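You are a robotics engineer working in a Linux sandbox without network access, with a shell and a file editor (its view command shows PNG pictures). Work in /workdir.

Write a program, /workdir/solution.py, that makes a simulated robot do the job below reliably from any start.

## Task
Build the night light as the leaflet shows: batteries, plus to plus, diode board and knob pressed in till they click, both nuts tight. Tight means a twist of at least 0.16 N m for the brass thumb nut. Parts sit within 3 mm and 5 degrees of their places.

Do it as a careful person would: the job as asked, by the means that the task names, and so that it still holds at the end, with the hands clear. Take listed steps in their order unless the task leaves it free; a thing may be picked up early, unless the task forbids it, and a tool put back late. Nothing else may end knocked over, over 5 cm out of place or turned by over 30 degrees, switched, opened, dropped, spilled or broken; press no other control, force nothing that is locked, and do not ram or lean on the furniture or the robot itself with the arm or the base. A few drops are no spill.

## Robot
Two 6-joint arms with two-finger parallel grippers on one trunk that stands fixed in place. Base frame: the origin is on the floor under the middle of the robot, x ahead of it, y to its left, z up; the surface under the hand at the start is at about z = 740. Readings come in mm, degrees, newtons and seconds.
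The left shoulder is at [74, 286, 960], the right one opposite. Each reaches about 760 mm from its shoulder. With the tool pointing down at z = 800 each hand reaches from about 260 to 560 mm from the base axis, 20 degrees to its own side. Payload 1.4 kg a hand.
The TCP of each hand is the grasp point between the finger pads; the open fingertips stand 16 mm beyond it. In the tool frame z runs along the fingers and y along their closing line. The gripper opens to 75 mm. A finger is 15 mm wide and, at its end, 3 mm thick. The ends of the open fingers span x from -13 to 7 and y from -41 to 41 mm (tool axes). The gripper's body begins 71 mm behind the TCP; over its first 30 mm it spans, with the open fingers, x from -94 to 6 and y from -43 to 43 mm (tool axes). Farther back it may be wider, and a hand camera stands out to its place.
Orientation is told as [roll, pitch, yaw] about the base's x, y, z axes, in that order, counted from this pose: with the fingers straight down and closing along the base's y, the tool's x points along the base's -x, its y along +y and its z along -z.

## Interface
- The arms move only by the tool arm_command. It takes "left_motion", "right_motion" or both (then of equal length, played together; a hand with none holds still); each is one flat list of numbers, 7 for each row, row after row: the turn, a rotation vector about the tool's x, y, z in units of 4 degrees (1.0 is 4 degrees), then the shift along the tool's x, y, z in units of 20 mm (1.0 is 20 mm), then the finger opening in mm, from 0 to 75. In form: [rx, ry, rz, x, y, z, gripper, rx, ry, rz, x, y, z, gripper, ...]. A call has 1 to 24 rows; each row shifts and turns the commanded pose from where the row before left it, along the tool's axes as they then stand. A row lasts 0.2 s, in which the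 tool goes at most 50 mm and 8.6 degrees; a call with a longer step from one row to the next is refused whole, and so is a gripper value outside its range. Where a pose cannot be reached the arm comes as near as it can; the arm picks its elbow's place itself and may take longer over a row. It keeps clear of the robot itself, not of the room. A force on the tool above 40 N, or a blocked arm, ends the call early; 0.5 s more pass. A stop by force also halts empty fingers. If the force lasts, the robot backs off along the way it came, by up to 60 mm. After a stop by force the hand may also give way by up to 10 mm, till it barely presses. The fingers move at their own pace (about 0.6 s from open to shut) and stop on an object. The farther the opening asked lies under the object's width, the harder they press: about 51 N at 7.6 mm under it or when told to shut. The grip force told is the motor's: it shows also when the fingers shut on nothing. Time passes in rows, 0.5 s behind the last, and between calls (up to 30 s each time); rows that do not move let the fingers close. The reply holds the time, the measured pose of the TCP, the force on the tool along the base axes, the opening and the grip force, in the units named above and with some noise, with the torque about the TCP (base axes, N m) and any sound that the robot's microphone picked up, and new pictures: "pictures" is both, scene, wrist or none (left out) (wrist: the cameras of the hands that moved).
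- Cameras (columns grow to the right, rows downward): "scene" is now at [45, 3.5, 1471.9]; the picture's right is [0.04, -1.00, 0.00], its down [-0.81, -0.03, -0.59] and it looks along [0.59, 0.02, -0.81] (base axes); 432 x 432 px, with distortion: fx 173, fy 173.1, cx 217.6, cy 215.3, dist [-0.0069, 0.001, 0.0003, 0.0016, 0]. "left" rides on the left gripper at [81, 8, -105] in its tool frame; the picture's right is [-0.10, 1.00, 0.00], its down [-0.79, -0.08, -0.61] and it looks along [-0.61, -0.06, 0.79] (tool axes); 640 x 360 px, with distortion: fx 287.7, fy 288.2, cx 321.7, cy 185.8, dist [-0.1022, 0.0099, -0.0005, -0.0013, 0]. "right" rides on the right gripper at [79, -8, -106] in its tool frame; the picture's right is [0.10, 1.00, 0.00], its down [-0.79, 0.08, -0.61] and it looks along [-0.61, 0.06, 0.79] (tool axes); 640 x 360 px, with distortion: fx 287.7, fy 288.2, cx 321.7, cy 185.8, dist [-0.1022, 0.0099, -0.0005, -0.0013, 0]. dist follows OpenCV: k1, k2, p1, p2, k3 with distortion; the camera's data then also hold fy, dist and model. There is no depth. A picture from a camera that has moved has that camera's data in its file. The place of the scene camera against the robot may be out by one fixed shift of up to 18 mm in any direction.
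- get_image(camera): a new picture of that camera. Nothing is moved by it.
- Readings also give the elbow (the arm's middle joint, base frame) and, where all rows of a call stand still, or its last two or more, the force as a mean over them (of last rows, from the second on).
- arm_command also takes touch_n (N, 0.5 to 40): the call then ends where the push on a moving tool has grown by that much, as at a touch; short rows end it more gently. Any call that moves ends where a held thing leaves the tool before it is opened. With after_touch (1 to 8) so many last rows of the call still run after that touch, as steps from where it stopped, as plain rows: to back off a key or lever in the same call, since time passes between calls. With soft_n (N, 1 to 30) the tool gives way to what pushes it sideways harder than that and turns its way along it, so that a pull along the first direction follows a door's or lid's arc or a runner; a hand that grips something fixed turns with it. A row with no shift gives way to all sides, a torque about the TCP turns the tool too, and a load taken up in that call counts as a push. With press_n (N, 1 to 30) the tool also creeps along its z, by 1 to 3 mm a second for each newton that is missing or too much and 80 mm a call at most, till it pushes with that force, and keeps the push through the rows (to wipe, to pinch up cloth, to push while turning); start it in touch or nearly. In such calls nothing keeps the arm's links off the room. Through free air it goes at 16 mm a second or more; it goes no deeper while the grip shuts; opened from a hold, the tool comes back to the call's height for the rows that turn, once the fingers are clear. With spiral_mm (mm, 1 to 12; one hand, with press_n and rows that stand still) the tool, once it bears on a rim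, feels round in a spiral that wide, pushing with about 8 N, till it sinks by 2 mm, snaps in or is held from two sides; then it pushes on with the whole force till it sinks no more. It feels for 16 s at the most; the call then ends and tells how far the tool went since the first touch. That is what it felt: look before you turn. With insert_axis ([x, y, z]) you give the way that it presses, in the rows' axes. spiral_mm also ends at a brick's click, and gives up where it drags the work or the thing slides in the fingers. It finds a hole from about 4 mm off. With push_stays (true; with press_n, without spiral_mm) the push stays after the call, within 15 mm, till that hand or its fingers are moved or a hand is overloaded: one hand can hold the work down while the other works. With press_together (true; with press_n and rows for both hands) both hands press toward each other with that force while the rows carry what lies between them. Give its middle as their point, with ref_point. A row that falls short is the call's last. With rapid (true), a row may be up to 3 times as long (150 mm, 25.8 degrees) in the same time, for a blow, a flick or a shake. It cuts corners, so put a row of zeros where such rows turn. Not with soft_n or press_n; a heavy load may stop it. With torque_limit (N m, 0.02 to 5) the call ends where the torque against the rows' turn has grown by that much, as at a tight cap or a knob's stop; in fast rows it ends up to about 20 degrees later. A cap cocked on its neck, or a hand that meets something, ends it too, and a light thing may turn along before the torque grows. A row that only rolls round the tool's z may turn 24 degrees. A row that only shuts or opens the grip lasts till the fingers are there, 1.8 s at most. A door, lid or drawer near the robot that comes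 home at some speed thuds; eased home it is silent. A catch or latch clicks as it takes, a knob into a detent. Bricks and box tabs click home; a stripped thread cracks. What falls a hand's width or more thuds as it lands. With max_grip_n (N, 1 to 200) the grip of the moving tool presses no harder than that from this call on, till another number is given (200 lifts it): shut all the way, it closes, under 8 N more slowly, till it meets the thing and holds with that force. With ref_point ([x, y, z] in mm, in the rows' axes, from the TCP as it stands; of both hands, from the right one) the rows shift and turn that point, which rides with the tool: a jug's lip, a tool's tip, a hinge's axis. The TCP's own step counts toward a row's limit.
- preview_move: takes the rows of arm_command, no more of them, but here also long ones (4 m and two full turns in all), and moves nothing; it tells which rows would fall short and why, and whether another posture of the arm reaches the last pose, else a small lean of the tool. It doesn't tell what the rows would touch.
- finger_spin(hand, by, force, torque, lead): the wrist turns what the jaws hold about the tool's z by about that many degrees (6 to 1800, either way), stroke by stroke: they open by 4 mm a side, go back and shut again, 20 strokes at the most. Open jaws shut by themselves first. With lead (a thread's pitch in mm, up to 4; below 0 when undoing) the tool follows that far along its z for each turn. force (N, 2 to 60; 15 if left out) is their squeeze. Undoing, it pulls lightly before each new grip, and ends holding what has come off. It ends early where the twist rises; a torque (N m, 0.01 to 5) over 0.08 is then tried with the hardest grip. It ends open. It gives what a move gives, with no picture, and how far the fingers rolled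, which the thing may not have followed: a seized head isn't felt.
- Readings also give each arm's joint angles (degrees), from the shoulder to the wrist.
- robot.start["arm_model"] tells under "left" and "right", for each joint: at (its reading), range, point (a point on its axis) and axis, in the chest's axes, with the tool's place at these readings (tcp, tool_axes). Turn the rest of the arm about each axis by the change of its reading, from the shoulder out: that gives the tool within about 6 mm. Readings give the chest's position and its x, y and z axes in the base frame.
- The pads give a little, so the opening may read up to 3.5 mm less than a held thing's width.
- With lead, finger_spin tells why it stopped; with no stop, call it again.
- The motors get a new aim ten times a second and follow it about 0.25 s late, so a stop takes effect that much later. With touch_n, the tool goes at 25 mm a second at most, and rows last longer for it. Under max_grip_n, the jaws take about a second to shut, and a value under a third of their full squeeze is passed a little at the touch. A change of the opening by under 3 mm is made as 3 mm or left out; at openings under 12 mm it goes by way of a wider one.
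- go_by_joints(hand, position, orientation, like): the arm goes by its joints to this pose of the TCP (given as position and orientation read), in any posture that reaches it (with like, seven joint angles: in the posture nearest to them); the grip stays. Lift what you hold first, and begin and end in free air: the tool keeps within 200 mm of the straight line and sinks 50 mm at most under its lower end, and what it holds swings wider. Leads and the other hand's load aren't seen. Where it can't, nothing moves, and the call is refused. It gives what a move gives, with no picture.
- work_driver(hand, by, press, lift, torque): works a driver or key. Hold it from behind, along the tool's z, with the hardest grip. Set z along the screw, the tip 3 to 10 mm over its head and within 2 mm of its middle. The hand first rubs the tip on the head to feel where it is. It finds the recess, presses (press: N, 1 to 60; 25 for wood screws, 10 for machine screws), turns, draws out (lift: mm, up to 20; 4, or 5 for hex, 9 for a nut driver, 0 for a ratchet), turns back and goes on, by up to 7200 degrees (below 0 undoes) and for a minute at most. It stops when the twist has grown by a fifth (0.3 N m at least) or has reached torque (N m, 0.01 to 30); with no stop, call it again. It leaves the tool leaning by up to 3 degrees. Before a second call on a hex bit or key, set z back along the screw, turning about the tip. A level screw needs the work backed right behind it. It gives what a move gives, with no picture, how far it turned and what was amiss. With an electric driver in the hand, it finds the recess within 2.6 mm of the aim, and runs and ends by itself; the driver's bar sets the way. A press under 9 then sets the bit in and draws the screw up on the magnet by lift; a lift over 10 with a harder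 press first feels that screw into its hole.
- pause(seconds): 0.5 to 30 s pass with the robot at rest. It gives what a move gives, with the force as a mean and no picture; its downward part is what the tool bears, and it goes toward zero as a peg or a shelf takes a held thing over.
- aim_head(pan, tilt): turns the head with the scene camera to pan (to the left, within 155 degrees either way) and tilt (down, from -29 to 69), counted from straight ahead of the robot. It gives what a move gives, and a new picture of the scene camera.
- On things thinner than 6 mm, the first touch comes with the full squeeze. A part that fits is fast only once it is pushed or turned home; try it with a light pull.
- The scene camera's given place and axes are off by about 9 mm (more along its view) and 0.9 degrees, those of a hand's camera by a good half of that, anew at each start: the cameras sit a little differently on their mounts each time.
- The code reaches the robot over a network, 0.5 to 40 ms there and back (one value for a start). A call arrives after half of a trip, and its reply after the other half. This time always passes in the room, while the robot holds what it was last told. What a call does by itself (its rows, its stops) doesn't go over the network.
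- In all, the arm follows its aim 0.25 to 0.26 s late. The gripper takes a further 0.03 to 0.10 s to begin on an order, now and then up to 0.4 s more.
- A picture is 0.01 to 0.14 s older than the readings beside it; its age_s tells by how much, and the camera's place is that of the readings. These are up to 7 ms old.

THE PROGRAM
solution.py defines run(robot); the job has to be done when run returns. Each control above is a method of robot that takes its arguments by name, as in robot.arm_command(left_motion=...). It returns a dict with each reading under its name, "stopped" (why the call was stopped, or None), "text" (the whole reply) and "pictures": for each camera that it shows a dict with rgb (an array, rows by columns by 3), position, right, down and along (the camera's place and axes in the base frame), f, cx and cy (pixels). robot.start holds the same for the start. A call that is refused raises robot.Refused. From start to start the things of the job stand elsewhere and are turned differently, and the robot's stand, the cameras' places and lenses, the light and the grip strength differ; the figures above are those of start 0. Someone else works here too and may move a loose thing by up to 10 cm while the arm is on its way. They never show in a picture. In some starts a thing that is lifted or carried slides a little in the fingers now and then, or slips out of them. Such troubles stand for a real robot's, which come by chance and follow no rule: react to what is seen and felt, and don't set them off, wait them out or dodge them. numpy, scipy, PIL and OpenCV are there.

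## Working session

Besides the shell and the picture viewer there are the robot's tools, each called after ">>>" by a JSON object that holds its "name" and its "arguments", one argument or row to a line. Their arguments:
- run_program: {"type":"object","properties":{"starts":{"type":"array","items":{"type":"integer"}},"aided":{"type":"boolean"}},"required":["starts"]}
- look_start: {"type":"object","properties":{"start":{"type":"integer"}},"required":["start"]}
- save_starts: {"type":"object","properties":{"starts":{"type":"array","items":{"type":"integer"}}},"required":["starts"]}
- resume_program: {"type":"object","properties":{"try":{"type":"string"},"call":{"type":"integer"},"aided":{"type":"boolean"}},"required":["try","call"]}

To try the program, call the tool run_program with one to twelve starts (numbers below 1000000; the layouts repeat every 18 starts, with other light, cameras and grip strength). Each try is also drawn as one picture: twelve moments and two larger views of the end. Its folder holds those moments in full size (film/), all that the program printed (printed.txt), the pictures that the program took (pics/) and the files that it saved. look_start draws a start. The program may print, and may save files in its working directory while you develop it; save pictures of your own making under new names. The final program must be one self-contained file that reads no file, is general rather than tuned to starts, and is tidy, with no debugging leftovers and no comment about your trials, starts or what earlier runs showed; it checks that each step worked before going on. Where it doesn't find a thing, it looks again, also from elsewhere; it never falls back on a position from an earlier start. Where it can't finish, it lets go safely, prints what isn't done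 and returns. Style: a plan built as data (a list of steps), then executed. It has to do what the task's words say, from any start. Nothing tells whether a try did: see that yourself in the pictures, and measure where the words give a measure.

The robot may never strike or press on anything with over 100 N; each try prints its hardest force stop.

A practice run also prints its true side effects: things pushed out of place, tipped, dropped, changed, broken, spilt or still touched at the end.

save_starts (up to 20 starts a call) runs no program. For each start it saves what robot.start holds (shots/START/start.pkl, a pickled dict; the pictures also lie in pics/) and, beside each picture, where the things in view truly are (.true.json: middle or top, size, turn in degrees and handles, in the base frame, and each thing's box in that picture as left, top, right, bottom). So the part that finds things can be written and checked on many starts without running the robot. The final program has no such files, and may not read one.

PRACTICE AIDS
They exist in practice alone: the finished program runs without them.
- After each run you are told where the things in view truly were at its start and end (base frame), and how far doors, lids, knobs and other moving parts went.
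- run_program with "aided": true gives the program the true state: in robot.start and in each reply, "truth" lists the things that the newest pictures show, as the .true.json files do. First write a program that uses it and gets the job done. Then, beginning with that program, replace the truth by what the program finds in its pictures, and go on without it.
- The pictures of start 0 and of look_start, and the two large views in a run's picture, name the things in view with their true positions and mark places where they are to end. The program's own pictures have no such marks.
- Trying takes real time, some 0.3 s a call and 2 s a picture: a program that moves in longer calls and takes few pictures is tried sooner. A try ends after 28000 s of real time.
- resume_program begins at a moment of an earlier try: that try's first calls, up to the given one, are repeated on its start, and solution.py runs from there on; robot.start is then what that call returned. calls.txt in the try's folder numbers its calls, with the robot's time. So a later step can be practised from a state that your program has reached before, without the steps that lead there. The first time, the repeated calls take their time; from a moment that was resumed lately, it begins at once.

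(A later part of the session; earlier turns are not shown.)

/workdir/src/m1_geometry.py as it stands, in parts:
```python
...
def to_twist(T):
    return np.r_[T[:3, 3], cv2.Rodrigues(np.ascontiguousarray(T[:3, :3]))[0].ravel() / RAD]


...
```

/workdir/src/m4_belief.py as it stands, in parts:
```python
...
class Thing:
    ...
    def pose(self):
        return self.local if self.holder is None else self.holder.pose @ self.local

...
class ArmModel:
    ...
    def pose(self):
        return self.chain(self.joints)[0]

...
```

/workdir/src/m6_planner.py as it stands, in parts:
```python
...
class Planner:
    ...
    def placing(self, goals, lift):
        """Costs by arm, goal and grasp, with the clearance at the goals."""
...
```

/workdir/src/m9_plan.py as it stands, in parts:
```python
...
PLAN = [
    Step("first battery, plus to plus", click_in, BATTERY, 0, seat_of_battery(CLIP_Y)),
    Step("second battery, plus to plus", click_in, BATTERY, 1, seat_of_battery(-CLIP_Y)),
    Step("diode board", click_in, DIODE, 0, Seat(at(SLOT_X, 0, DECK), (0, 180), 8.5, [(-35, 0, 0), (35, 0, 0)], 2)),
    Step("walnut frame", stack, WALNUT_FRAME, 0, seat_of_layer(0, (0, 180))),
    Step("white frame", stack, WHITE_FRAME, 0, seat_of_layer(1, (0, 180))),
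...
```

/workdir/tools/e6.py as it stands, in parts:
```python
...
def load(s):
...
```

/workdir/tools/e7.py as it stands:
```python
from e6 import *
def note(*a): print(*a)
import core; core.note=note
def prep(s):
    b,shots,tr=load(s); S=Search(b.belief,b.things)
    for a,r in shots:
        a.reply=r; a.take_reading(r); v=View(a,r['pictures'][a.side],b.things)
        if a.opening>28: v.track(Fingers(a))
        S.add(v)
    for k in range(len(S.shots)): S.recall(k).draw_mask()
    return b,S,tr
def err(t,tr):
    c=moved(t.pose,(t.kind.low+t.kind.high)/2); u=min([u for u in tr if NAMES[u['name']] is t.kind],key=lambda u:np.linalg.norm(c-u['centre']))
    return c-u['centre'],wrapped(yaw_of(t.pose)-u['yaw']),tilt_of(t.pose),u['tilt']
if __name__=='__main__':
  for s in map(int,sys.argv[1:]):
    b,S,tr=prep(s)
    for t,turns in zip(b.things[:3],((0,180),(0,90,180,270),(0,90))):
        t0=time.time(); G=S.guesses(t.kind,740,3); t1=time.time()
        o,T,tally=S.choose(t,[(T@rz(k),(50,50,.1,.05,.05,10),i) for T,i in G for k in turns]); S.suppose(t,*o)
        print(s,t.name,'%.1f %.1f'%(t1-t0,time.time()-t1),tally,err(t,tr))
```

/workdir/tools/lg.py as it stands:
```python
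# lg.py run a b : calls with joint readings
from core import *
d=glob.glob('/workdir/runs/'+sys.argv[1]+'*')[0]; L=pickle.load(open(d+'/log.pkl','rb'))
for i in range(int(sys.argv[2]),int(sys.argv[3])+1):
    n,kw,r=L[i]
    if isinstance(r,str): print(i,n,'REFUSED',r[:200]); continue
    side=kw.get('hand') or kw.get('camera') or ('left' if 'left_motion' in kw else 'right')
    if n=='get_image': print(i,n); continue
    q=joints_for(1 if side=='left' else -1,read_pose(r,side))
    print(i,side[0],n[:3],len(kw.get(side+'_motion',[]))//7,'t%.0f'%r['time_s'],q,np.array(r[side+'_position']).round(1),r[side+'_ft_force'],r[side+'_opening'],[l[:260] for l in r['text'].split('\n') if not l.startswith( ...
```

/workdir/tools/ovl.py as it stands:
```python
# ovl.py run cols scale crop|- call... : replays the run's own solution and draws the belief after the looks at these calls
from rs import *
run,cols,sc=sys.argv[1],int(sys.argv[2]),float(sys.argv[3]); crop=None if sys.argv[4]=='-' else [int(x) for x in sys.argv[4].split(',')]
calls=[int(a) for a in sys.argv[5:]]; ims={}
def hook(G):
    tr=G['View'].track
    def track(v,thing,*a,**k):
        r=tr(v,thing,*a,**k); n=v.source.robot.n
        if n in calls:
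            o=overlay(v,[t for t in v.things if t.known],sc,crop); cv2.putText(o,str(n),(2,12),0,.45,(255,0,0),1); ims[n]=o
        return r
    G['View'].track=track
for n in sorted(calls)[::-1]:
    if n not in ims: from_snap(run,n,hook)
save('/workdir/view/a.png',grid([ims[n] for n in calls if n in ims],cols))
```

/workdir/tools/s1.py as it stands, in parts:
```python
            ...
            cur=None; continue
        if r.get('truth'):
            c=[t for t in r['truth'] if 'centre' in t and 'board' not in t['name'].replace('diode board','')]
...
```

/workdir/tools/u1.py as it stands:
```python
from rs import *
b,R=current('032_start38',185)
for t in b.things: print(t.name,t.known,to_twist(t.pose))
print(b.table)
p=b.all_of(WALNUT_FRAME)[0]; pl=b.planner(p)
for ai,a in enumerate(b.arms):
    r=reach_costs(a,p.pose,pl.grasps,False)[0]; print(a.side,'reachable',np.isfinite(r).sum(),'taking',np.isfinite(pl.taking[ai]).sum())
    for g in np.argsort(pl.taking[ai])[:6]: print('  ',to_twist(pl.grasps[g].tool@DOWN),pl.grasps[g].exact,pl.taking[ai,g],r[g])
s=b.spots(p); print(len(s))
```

View /workdir/view/a.png

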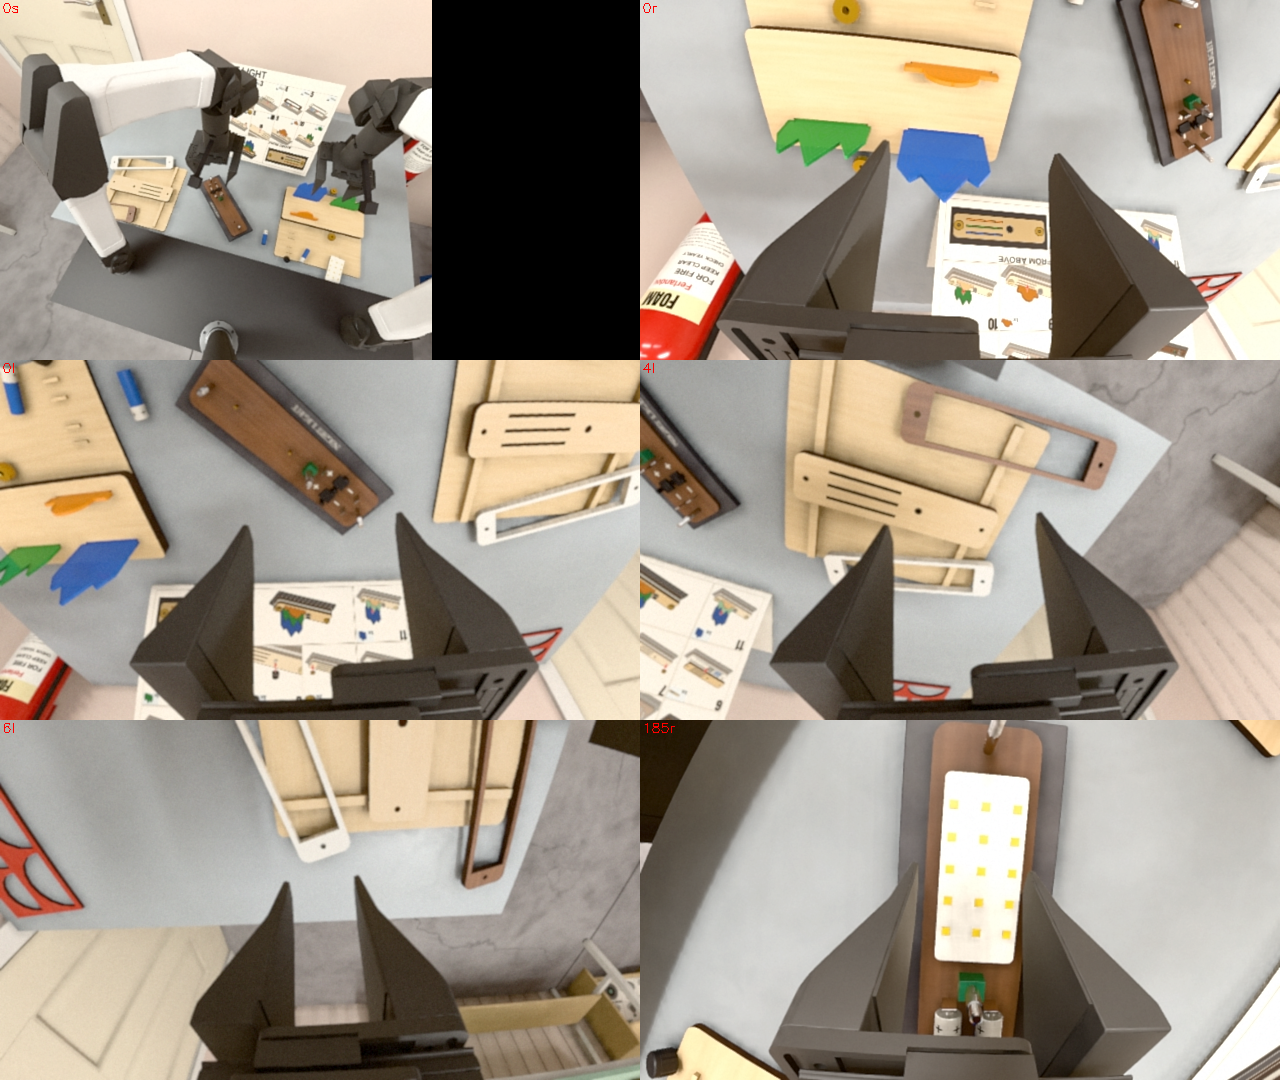

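```bash
cd /workdir/tools; cat >> u1.py <<'E'
for T in s: print(to_twist(T))
reach=pl.reach(s); first=pl.taking[:,None]+reach; print(first.min((0,2)))
goals=b.base.pose@PLAN[3].seat.places; placing=pl.placing(goals,PLAN[3].seat.drop+18); print(placing.min((1,2)))
print((reach+pl.own+placing.min(1)[:,None]).min((0,2)))
E
python3 u1.py | tail -14; cat dry.py | head -60
```

```text
10
[419. 125. 740.   0.   0. 120.]
[419. 125. 740.   0.   0. -60.]
[494. 100. 740.   0.   0.  90.]
[494. 100. 740.   0.   0. -90.]
[494. 125. 740.   0.   0.  90.]
[494. 125. 740.   0.   0. -90.]
[245.74 397.41 755.98   0.01  -0.04  91.5 ]
[245.74 397.41 755.98   0.04   0.01 -88.5 ]
[235.74 397.15 755.98   0.01  -0.04  91.5 ]
[235.74 397.15 755.98   0.04   0.01 -88.5 ]
[  inf 12.16   inf   inf   inf   inf 10.69   inf 10.47   inf]
[0. 0.]
[1.38 1.38 1.38 1.38 1.38 1.38 1.46 1.46 2.97 2.97]
# planner-only dry run: parts are teleported
from e7 import *
import core
def setup(s):
    b,shots,tr=load(s); last={}
    for t in tr:
        x=[x for x in b.all_of(NAMES[t['name']]) if not x.known]
        if not x: continue
        x=x[0]; T=truth_pose(t); tl=t.get('tilt',0) if x.kind is not BATTERY else 0
        x.put(T,np.ones(6)); last[x]=tl
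    boards=b.all_of(*BOARDS)
    for x,tl in last.items():
        if tl>3:
            T=min(rests(x.kind,x.pose,boards),key=lambda r:abs(tilt_of(r[0])-tl))[0]; x.put(T,np.ones(6))
    for x in b.all_of(*PANES): x.put(x.pose,np.ones(6),b.board)
    b.measure_table(); return b
def teleport(b,part,goals,lift):
    out=''
    for _ in range(3):
        m=b.planner(part).plan(goals(),lift,lambda:b.spots(part)); a=m.arm; g=m.grasp
        out+=f' {a.side[0]}{m.cost:.0f}'+('' if m.final else '>')
        if part.kind in PANES: out+=f'(t{tilt_of(g.square@DOWN):.0f} l{g.lean:.0f})'
        if part.kind in PANES and not m.final:
            b.board.put(shifted(b.board.pose,DRAW),np.ones(6)); continue
        T=part.pose@approach([g],45)[0]; T=T if a.room(T)>3 else part.pose@approach([g],28)[0]
        try:
            a.motors=a.joints_for(at(270,a.sign*420,950,a.sign*30)@DOWN); a.opening=a.grip=max(45,g.width+2*m.gap); out+="."; route(a,a.joints_for(T),b.obstacles); out=out[:-1]; T=part.pose@approach([g],26)[0]
            a.motors=a.motors_for(a.joints_for(T)); a.opening=a.grip=g.width; part.put(a.pose@inverse(g.square),np.ones(6),a); a.load=part
            route(a,a.joints_for(shifted(m.goal,UP*lift)@g.square),b.obstacles)
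        except Trouble as e: out+='[ROUTE]'
        a.load=None; part.put(m.goal,np.ones(6))
        if m.final: return out,m
    raise Trouble('too many '+out)
def dry(b):
    line=''; steps=list(PLAN)
    while steps:
        st=steps[0]; part=st.part(b)
        try:
            if st.kind not in PANES[1:]:
                S=choose_station(b,steps)
                if S is not None: line+=f' | BASE({S[0,3]:.0f},{S[1,3]:.0f},{yaw_of(S):.0f})'+teleport(b,b.base,lambda:S[None],28)[0]
            o,m=teleport(b,part,lambda:b.base.pose@st.seat.places,st.seat.drop+18); line+=' | '+part.name[:3]+o
            if part.kind is NUT: line+=f'/{Spindle(b,m.arm,part,st.seat).span:.0f}'
        except Trouble as e: line+=f' | {part.name} FAIL {e}'; part.put(b.base.pose@st.seat.places[0],np.ones(6))
        part.put(part.pose,np.ones(6),b.base)
        if part.kind in LAYERS: b.base.kind=STAGES[LAYERS.index(part.kind)+1]; part.known=False
        steps.pop(0)
    return line
if __name__=='__main__':
  for s in map(int,sys.argv[1:]):
    f=open(f'/workdir/fits/dry{s}.txt','w'); core.note=lambda *a:print(*a,file=f,flush=True)
    t0=time.time(); b=setup(s); print(s,dry(b),'%.0fs'%(time.time()-t0),flush=True)
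```

```bash
cd /workdir; grep -n -E "^==|battery: |grasp err|TROUBLE|found battery" runs/032_start40/notes.txt | head -22 | cut -c1-170; cd tools; python3 lg.py 032_start40 61 64 | cut -c1-200; python3 lg.py 032_start40 80 83 | cut -c1-200;  python3 lg.py 032_start40 99 102 | cut -c1-200; python3 lg.py 032_start107 507 511 | cut -c1-420; python3 lg.py 032_start107 524 528 | cut -c1-420; grep stroke ../runs/032_start107/notes.txt | tail -19 | cut -c1-110
```

```text
1:== first battery, plus to plus try 0 call 0 t 0
56:  found battery True [ 336.48 -123.06  752.83   -0.29   -0.33  -83.81] [455.  78.]
61:  found battery True [ 419.48 -189.6   752.9     0.41   -0.4    90.91] [439.  47.]
94:    grasp err [-0.87 -0.43 -0.88 -0.03  0.03  0.05]
99:  battery: right cost 9.5 final False gap 8.0 tool [ -1.5   0.   12.8   0.   -0.  180. ] goal [ 424.56  -25.    747.      0.      0.   -120.  ]
103:    grasp err [ 1.31  0.17 -0.28 -0.04 -0.04  0.56]
104:TROUBLE call 63: the fingers have not closed on the battery
105:== first battery, plus to plus try 1 call 63 t 153
110:  found battery True [ 335.3  -123.84  752.94   -0.04   -0.05  -83.82] [271.  34.]
124:  battery: left cost 10.5 final False gap 8.0 tool [ -1.35   0.    13.75   0.   -10.     0.  ] goal [424.56 -25.   747.     0.     0.    60.  ]
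128:    grasp err [-0.14 -0.68 -0.44  0.08 -0.07 -0.05]
129:TROUBLE call 82: the fingers have not closed on the battery
130:== first battery, plus to plus try 2 call 82 t 201
135:  found battery True [ 335.69 -123.48  752.9    -0.04   -0.05  -83.74] [271.  35.]
149:  battery: right cost 10.5 final False gap 8.0 tool [ 0.   1.5 12.3  0.  -0.  90. ] goal [ 424.56  -25.    747.      0.      0.   -120.  ]
153:    grasp err [-0.24  0.79 -0.54 -0.07 -0.04 -0.04]
158:  battery: left cost 2.0 final True gap 8.0 tool [-11.65  -0.    13.75  15.69  -0.   179.32] goal [314.52  11.27 768.28  -0.    -0.    90.13]
162:    grasp err [ 0.09  0.47 -0.    0.1  -0.24  0.11]
190:== second battery, plus to plus try 0 call 144 t 310
203:  battery: right cost 2.5 final True gap 8.0 tool [-14.35   0.    13.75   0.   -10.     0.  ] goal [337.23  11.46 768.34  -0.     0.    90.15]
207:    grasp err [ 0.06  0.21 -0.2   0.03 -0.23  0.03]
250:== diode board try 0 call 204 t 387
61 r arm 5 t151 [ 40.22  31.81 116.76  27.83  88.21 -52.87] [ 328.8 -111.8  764.1] [0.0, 0.4, 1.7] 30.4 
62 r arm 2 t152 [ 40.18  31.58 116.78  27.94  88.4  -53.  ] [ 329.5 -112.3  765.4] [-0.6, -1.2, -0.1] 22.7 
63 r arm 2 t153 [ 40.18  31.58 116.78  27.94  88.4  -53.  ] [ 329.5 -112.3  765.4] [-1.6, -0.2, -0.1] 22.7 
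64 r arm 2 t154 [ 40.16  31.58 116.73  27.98  88.4  -53.02] [ 329.7 -112.3  765.5] [-0.1, 0.5, -0.9] 30.7 
80 l arm 5 t199 [ 56.45  66.48  49.59  56.69  83.98 -24.86] [ 336.8 -115.6  767.2] [-0.8, 0.9, 1.9] 29.8 
81 l arm 2 t200 [ 56.43  66.3   49.75  56.54  83.88 -24.97] [ 337. -116.  768.] [1.2, -1.5, 0.9] 22.5 
82 l arm 2 t201 [ 56.43  66.29  49.74  56.56  83.88 -24.97] [ 337.  -116.   768.1] [1.2, -1.4, 0.5] 22.5 
83 l arm 2 t202 [ 56.43  66.33  49.69  56.57  83.88 -24.97] [ 337.  -116.1  768. ] [-1.8, 2.0, -0.2] 30.4 
99 r arm 5 t247 [ 30.37  34.31 112.21  29.34  87.91  26.06] [ 333.5 -110.3  765.1] [1.8, -0.3, 1.9] 66.1 
100 r arm 2 t248 [ 30.31  34.28 112.11  29.6   87.95  26.  ] [ 333.5 -110.9  765.6] [-0.8, -0.8, -0.3] 49.4 
101 r arm 2 t249 [ 30.31  34.31 112.07  29.62  87.95  26.  ] [ 333.6 -110.8  765.6] [-1.2, -1.5, 0.6] 49.4 
102 r arm 5 t251 [ 30.13  30.96 110.56  34.57  87.9   25.92] [ 334.5 -111.4  790.3] [-0.1, -0.6, -2.0] 49.4 
507 r arm 2 t894 [  31.61   38.26   94.66   48.62   89.   -102.12] [ 427.2 -121.1  803.2] [1.2, 1.5, -1.0] 22.5 
508 r arm 2 t895 [  31.61   38.26   94.66   48.62   89.   -102.12] [ 427.2 -121.1  803.2] [1.5, 0.4, -0.1] 22.5 
509 r arm 23 t896 [ 31.98  39.81  91.97  50.17  89.   -92.95] [ 425.9 -119.9  803.3] [2.3, 1.7, 3.6] 22.8 ['stopped in row 3 (right hand): the torque grew by the amount asked; the commanded pose is now the measured one']
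510 r arm 2 t898 [ 31.99  39.81  91.91  51.33  89.18 -93.36] [ 422.6 -122.5  803.8] [-0.7, -0.4, 1.9] 41.5 
511 r arm 9 t900 [ 31.62  35.33  88.21  59.02  89.16 -93.62] [ 424.1 -124.5  849.2] [0.4, -0.1, -1.4] 41.5 
524 r arm 2 t917 [  32.56   38.53   94.21   49.28   89.08 -101.27] [ 423.3 -116.   803.2] [0.9, -0.5, -0.6] 22.8 
525 r arm 2 t918 [  32.6    38.52   94.24   49.24   89.17 -101.23] [ 423.3 -116.   803.2] [1.2, -0.2, -0.5] 22.8 
526 r arm 24 t919 [ 32.64  39.65  92.2   50.34  88.86 -94.31] [ 423.  -115.7  803.4] [2.0, 2.0, 2.7] 22.5 ['stopped in row 3 (right hand): the torque grew by the amount asked; the commanded pose is now the measured one']
527 r arm 2 t920 [ 32.6   39.67  92.16  50.76  88.9  -94.56] [ 422.  -116.8  803.5] [-1.4, 0.1, 0.1] 42.5 
528 r arm 9 t923 [ 32.33  35.55  88.18  59.17  88.94 -94.93] [ 421.6 -119.4  847.7] [0.1, -0.2, -2.2] 42.5 
    stroke 10 h 0.1 True [-7.57 -6.19 17.43] [2.2, 2.2, 3.1] [0.15, 0.02, -0.28] 22.8 52.1 ['stopped in row 3 
    stroke 208 h 6.5 False [ 0.87 -3.59 19.31] [3.8, 4.1, 0.3] [-0.22, 0.22, 0.03] 22.5 52.1 []
    stroke 208 h 5.9 False [-1.05 -0.93 19.11] [2.8, 4.3, 1.3] [-0.21, -0.02, 0.05] 22.5 51.7 []
    stroke 208 h 5.3 False [ 2.85 -0.73 18.67] [3.0, 5.1, -0.7] [-0.02, 0.01, 0.06] 22.5 52.3 []
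    stroke 208 h 4.8 False [ 1.94  0.35 18.39] [2.0, 3.9, 0.6] [0.06, -0.31, 0.07] 22.8 51.9 []
    stroke 208 h 4.2 False [ 1.36 -0.47 17.91] [1.3, 3.5, -0.1] [0.06, -0.34, 0.06] 22.5 52.3 []
    stroke 208 h 3.6 False [ 2.49 -3.01 17.86] [3.3, 3.8, 0.3] [-0.21, 0.15, 0.09] 22.5 51.8 []
    stroke 207 h 3.0 False [ 2.48 -0.17 16.67] [1.3, 4.8, -0.1] [0.04, -0.31, 0.06] 22.5 51.8 []
    stroke 209 h 2.5 False [ 1.04 -0.72 16.73] [1.6, 3.7, -0.5] [-0.01, -0.23, 0.06] 22.8 52.2 []
    stroke 208 h 1.9 False [ 0.69 -0.09 15.88] [2.0, 3.7, -0.8] [-0.01, -0.22, 0.05] 22.8 52.3 []
    stroke 208 h 1.3 False [ 1.27 -1.76 16.32] [3.6, 3.9, 1.0] [-0.27, 0.33, 0.18] 22.5 52.0 []
    stroke 94 h 0.7 True [-0.9   3.96 16.57] [-0.7, 1.6, 0.8] [-0.12, -0.12, -0.25] 22.5 52.4 ['stopped in row
    stroke 9 h 0.5 True [-4.86 -0.1  16.92] [2.3, 1.7, 3.6] [0.05, -0.02, -0.41] 22.8 52.3 ['stopped in row 3 
    stroke 9 h 0.4 True [-0.81 -0.68 22.76] [3.1, 1.9, 2.8] [0.04, 0.06, -0.38] 22.5 51.4 ['stopped in row 3 (
    stroke 7 h 0.4 True [ 0.35 -0.1  17.03] [2.0, 2.0, 2.7] [0.09, -0.07, -0.36] 22.5 51.6 ['stopped in row 3 
    stroke 9 h 0.4 True [ 0.26 -0.76 20.65] [2.0, 3.0, 1.8] [-0.01, 0.02, -0.42] 22.5 51.1 ['stopped in row 3 
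    stroke 11 h 0.4 True [ 0.38 -0.49 16.81] [2.0, 2.4, 2.8] [0.02, -0.15, -0.39] 22.5 51.9 ['stopped in row 3
    stroke 7 h 0.3 True [ 1.5  -0.58 19.37] [2.3, 1.3, 1.9] [0.15, -0.08, -0.36] 22.5 52.0 ['stopped in row 3 
    stroke 9 h 0.3 True [ 1.32 -0.58 17.  ] [1.6, 0.9, 2.8] [0.11, -0.19, -0.47] 22.5 52.3 ['stopped in row 3 
```

```bash
cd /workdir/tools; python3 - <<'E'
import pickle
L=pickle.load(open('/workdir/runs/032_start107/log.pkl','rb'))
for i in (510,527): print(L[i][1]); print([l for l in L[i][2]['text'].split('\n') if 'reach' in l])
E
python3 ovl.py 032_start40 2 2 160,40,480,260 59 60 78 79
```

```text
{'right_motion': [0.0, 0.0, 0.0, 0.0, 0.0, 0.0, 42.0, 0.0, 0.0, 0.0, 0.0, 0.0, 0.0, 42.0], 'pictures': 'none'}
["right hand out of reach, approached as far as the arm can: row 1 (row 1: the arm can't take that pose from this posture; short by 0.0 mm and 4.0 degrees)"]
{'right_motion': [0.0, 0.0, 0.0, 0.0, 0.0, 0.0, 42.0, 0.0, 0.0, 0.0, 0.0, 0.0, 0.0, 42.0], 'pictures': 'none'}
["right hand out of reach, approached as far as the arm can: row 1 (row 1: the arm can't take that pose from this posture; short by 0.0 mm and 4.0 degrees)"]
```

View /workdir/view/a.png

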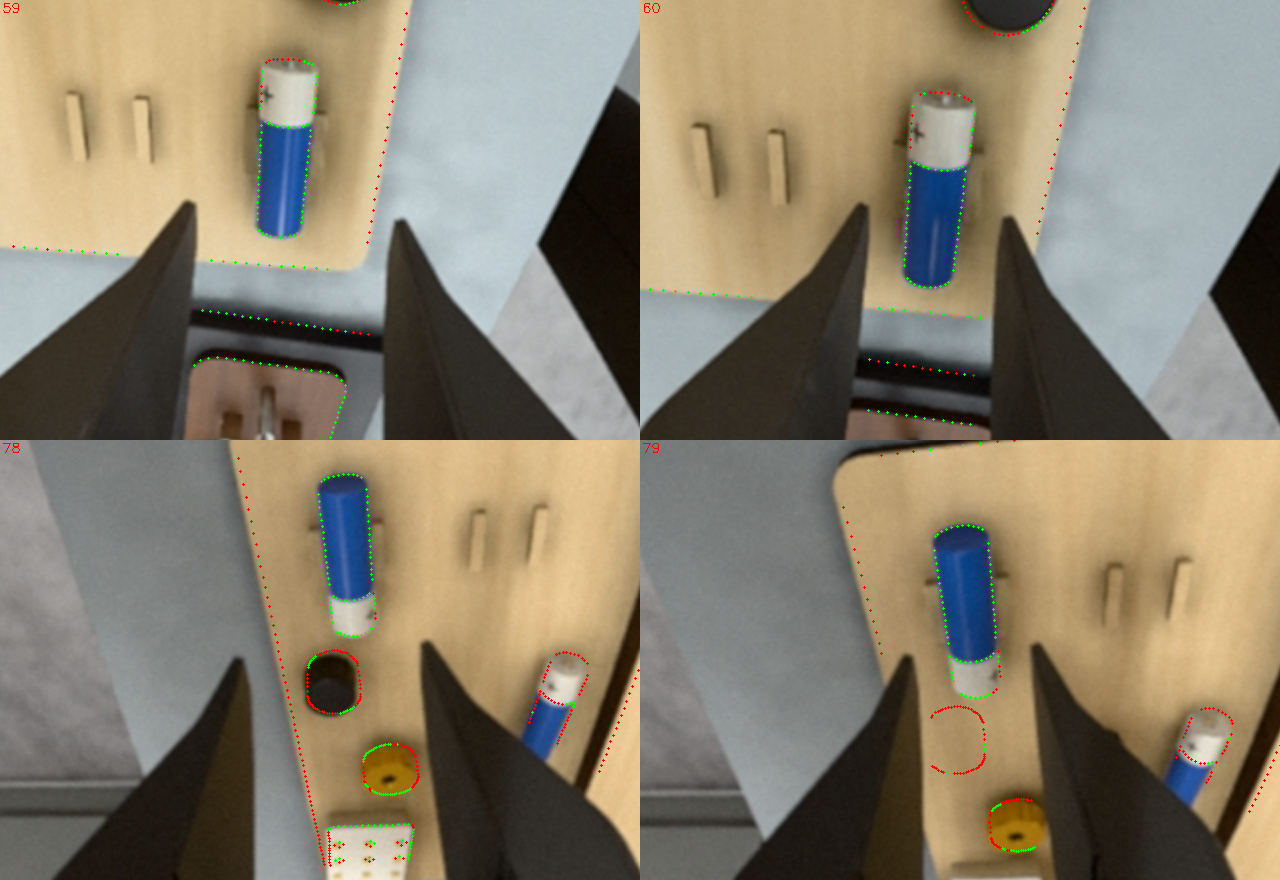

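```bash
cd /workdir/tools; sed -i "s/P=np.array(cur\['p'\]\[:3\]); print(.*/P=np.array(cur['p'][:4]); D=P[1:]-P[:-1]\n                if len(P)==4 and abs(D).max()>2.2 and abs(P[0][1])<200 and (cur['name'][:5]!='brass' or abs(D[:,2]).max()>2.2): print(cur['i'],cur['name'][:14].ljust(14),P[0].round(1),*D[1:].round(1))/" s1.py; python3 s1.py 032_start107 032_start40 032_start43 032_start31 032_start36 032_start45 032_start48 032_start38 030_start24 030_start32 2>&1 | cut -c1-100 | head -60
```

```text
## 032_start107
## 032_start40
1052 blue acrylic p [-1.2 -4.  49. ] [1.4 1.6 5.2] [-0.3 -0.6 -0. ]
## 032_start43
## 032_start31
164 slotted top pl [ 91.9 -23.4   1.3] [-2.7  0.4 21.2] [-1.8  0.2 -0.2]
384 green acrylic  [ 32.4  -4.5 -42.6] [-2.4  0.1 20.7] [ 0.  -0.1  0. ]
## 032_start36
79 night light ba [-0.6  1.3 -1.4] [1.  0.4 5. ] [ 1.2 -0.4  0.4]
521 night light ba [ 0.7  1.3 -1. ] [-0.7 -1.1  4.3] [ 0.3 -0.1  0.3]
541 green acrylic  [ 31.4 -23.3 -57.9] [-3.7  0.2 20.1] [-0.1 -0.1 -0.1]
558 brass thumb nu [ 0.6  5.1 13.3] [0.3 3.2 2.7] [ 0.   0.4 -0.1]
676 night light ba [ 1.1 -1.1 -1. ] [-0.9  0.4  5.1] [ 0.1 -0.  -0.7]
## 032_start45
## 032_start48
## 032_start38
## 030_start24
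455 green acrylic  [ 39.6 -15.7 -50.7] [-5.3 -0.1 16.8] [0.  0.1 0.1]
## 030_start32
```

```bash
cd /workdir/tools; sed -i "s/if r.get('truth'):/if r.get('truth') and r['pictures']:/; s/P=np.array(cur\['p'\]\[:4\])/P=np.array(cur['p'][:3])/; s/if len(P)==4 and/if/; s/\*D\[1:\].round(1)/*D.round(1)/" s1.py; python3 s1.py 032_start107 032_start40 032_start43 032_start31 032_start36 032_start45 032_start48 032_start38 030_start24 030_start32 2>&1 | cut -c1-100 | head -60
```

```text
## 032_start107
614 dimmer knob    [ 1.1 -0.4 12.3] [ 2.4  0.3 -2.2]
649 orange acrylic [ 0.4  0.2 24.4] [-1.1 -1.1  6. ] [1.5 0.2 1. ]
1063 green acrylic  [ 1.1 -0.6 33.3] [-2.8  0.4 -0.4]
## 032_start40
102 blue battery   [ 1.1  0.8 12.1] [ 0.2 -2.6 -1.9]
154 blue battery   [-12.1   0.4  17. ] [-0.3  0.3 -2.6]
211 diode board    [ 0.9  0.3 17.5] [ 0.5  0.2 -2.8]
357 slotted top pl [-83.4  -0.5  13.8] [-0.5  0.1  2.4]
421 brass thumb nu [ 0.7  0.9 15. ] [ 1.1 -2.4 -2.4]
538 brass thumb nu [ 0.5  1.4 13.5] [ 0.2 -1.3 -2.9] [-1.1  0.1  2.8]
707 orange acrylic [ 4.4 -0.9 28.3] [1.  2.7 0.1]
859 green acrylic  [ 4.8 -2.4 37. ] [ 1.1  5.5 -2.5]
1054 blue acrylic p [-0.2 -3.3 54.8] [ 1.6  2.9 -1.9]
## 032_start43
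66 blue battery   [-9.  -1.1 18.7] [-2.8  0.3  0.7]
149 diode board    [ 2.8 -1.2 18.7] [ 0.9  3.1 -1.9]
271 white acrylic  [-53.8  -2.5  14.5] [ 1.   3.1 -0.4]
326 slotted top pl [-68.   -1.7   0.6] [-0.5  0.9  4.1]
903 blue acrylic p [16.9 -0.2 41.4] [2.4 0.6 4.6]
## 032_start31
97 diode board    [-1.   0.6 16.1] [ 0.6 -0.4 -2.4]
166 slotted top pl [ 89.3 -23.   22.4] [-172.6    1.9   46.5]
218 slotted top pl [-86.3  -0.6  11.3] [ 3.   1.5 -1. ]
275 brass thumb nu [ 1.1 -0.3 12.5] [ 0.2 -1.2 -2.6] [-0.9  2.7  2.5]
386 green acrylic  [ 30.3  -4.1 -21.4] [-246.9 -298.3   93.8]
## 032_start36
81 night light ba [0.4 1.7 3.5] [ 1.7 -1.6 -3.4]
98 blue battery   [16.5 -1.3  8.3] [-3.3 -0.3  0.6]
122 diode board    [ 3.7 -0.1 13.4] [-4.4  0.5 -0.9]
159 walnut frame   [-55.9   1.9  14.2] [ 4.2 -1.4 -2.7]
215 white acrylic  [   6.8 -105.1   18. ] [-10.1   0.6  -1.3]
230 white acrylic  [-54.6  -2.1  15.8] [ 0.5  3.1 -2. ]
281 slotted top pl [-83.2   2.   15.4] [ 2.  -1.7 -3.5]
543 green acrylic  [ 27.7 -23.1 -37.9] [-196.  -292.4   95.5]
806 blue acrylic p [-12.6  -1.8  42.2] [1.6 1.3 0. ] [-3.7 -0.4 -3.4]
2457 blue acrylic p [-18.3  -0.4  41.6] [-5.8 -0.4 -0.5]
## 032_start45
134 diode board    [ 1.  -0.4 14.9] [ 0.4  2.9 -0.5]
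## 032_start48
47 night light ba [ 1.1  0.7 -0.8] [-2.2  0.1 -0.6]
## 032_start38
## 030_start24
457 green acrylic  [ 34.3 -15.7 -33.9] [ 105.2 -179.3  -44.9]
589 dimmer knob    [ 0.3  2.  10.2] [ 0.1 -2.8 -1.9]
## 030_start32
```

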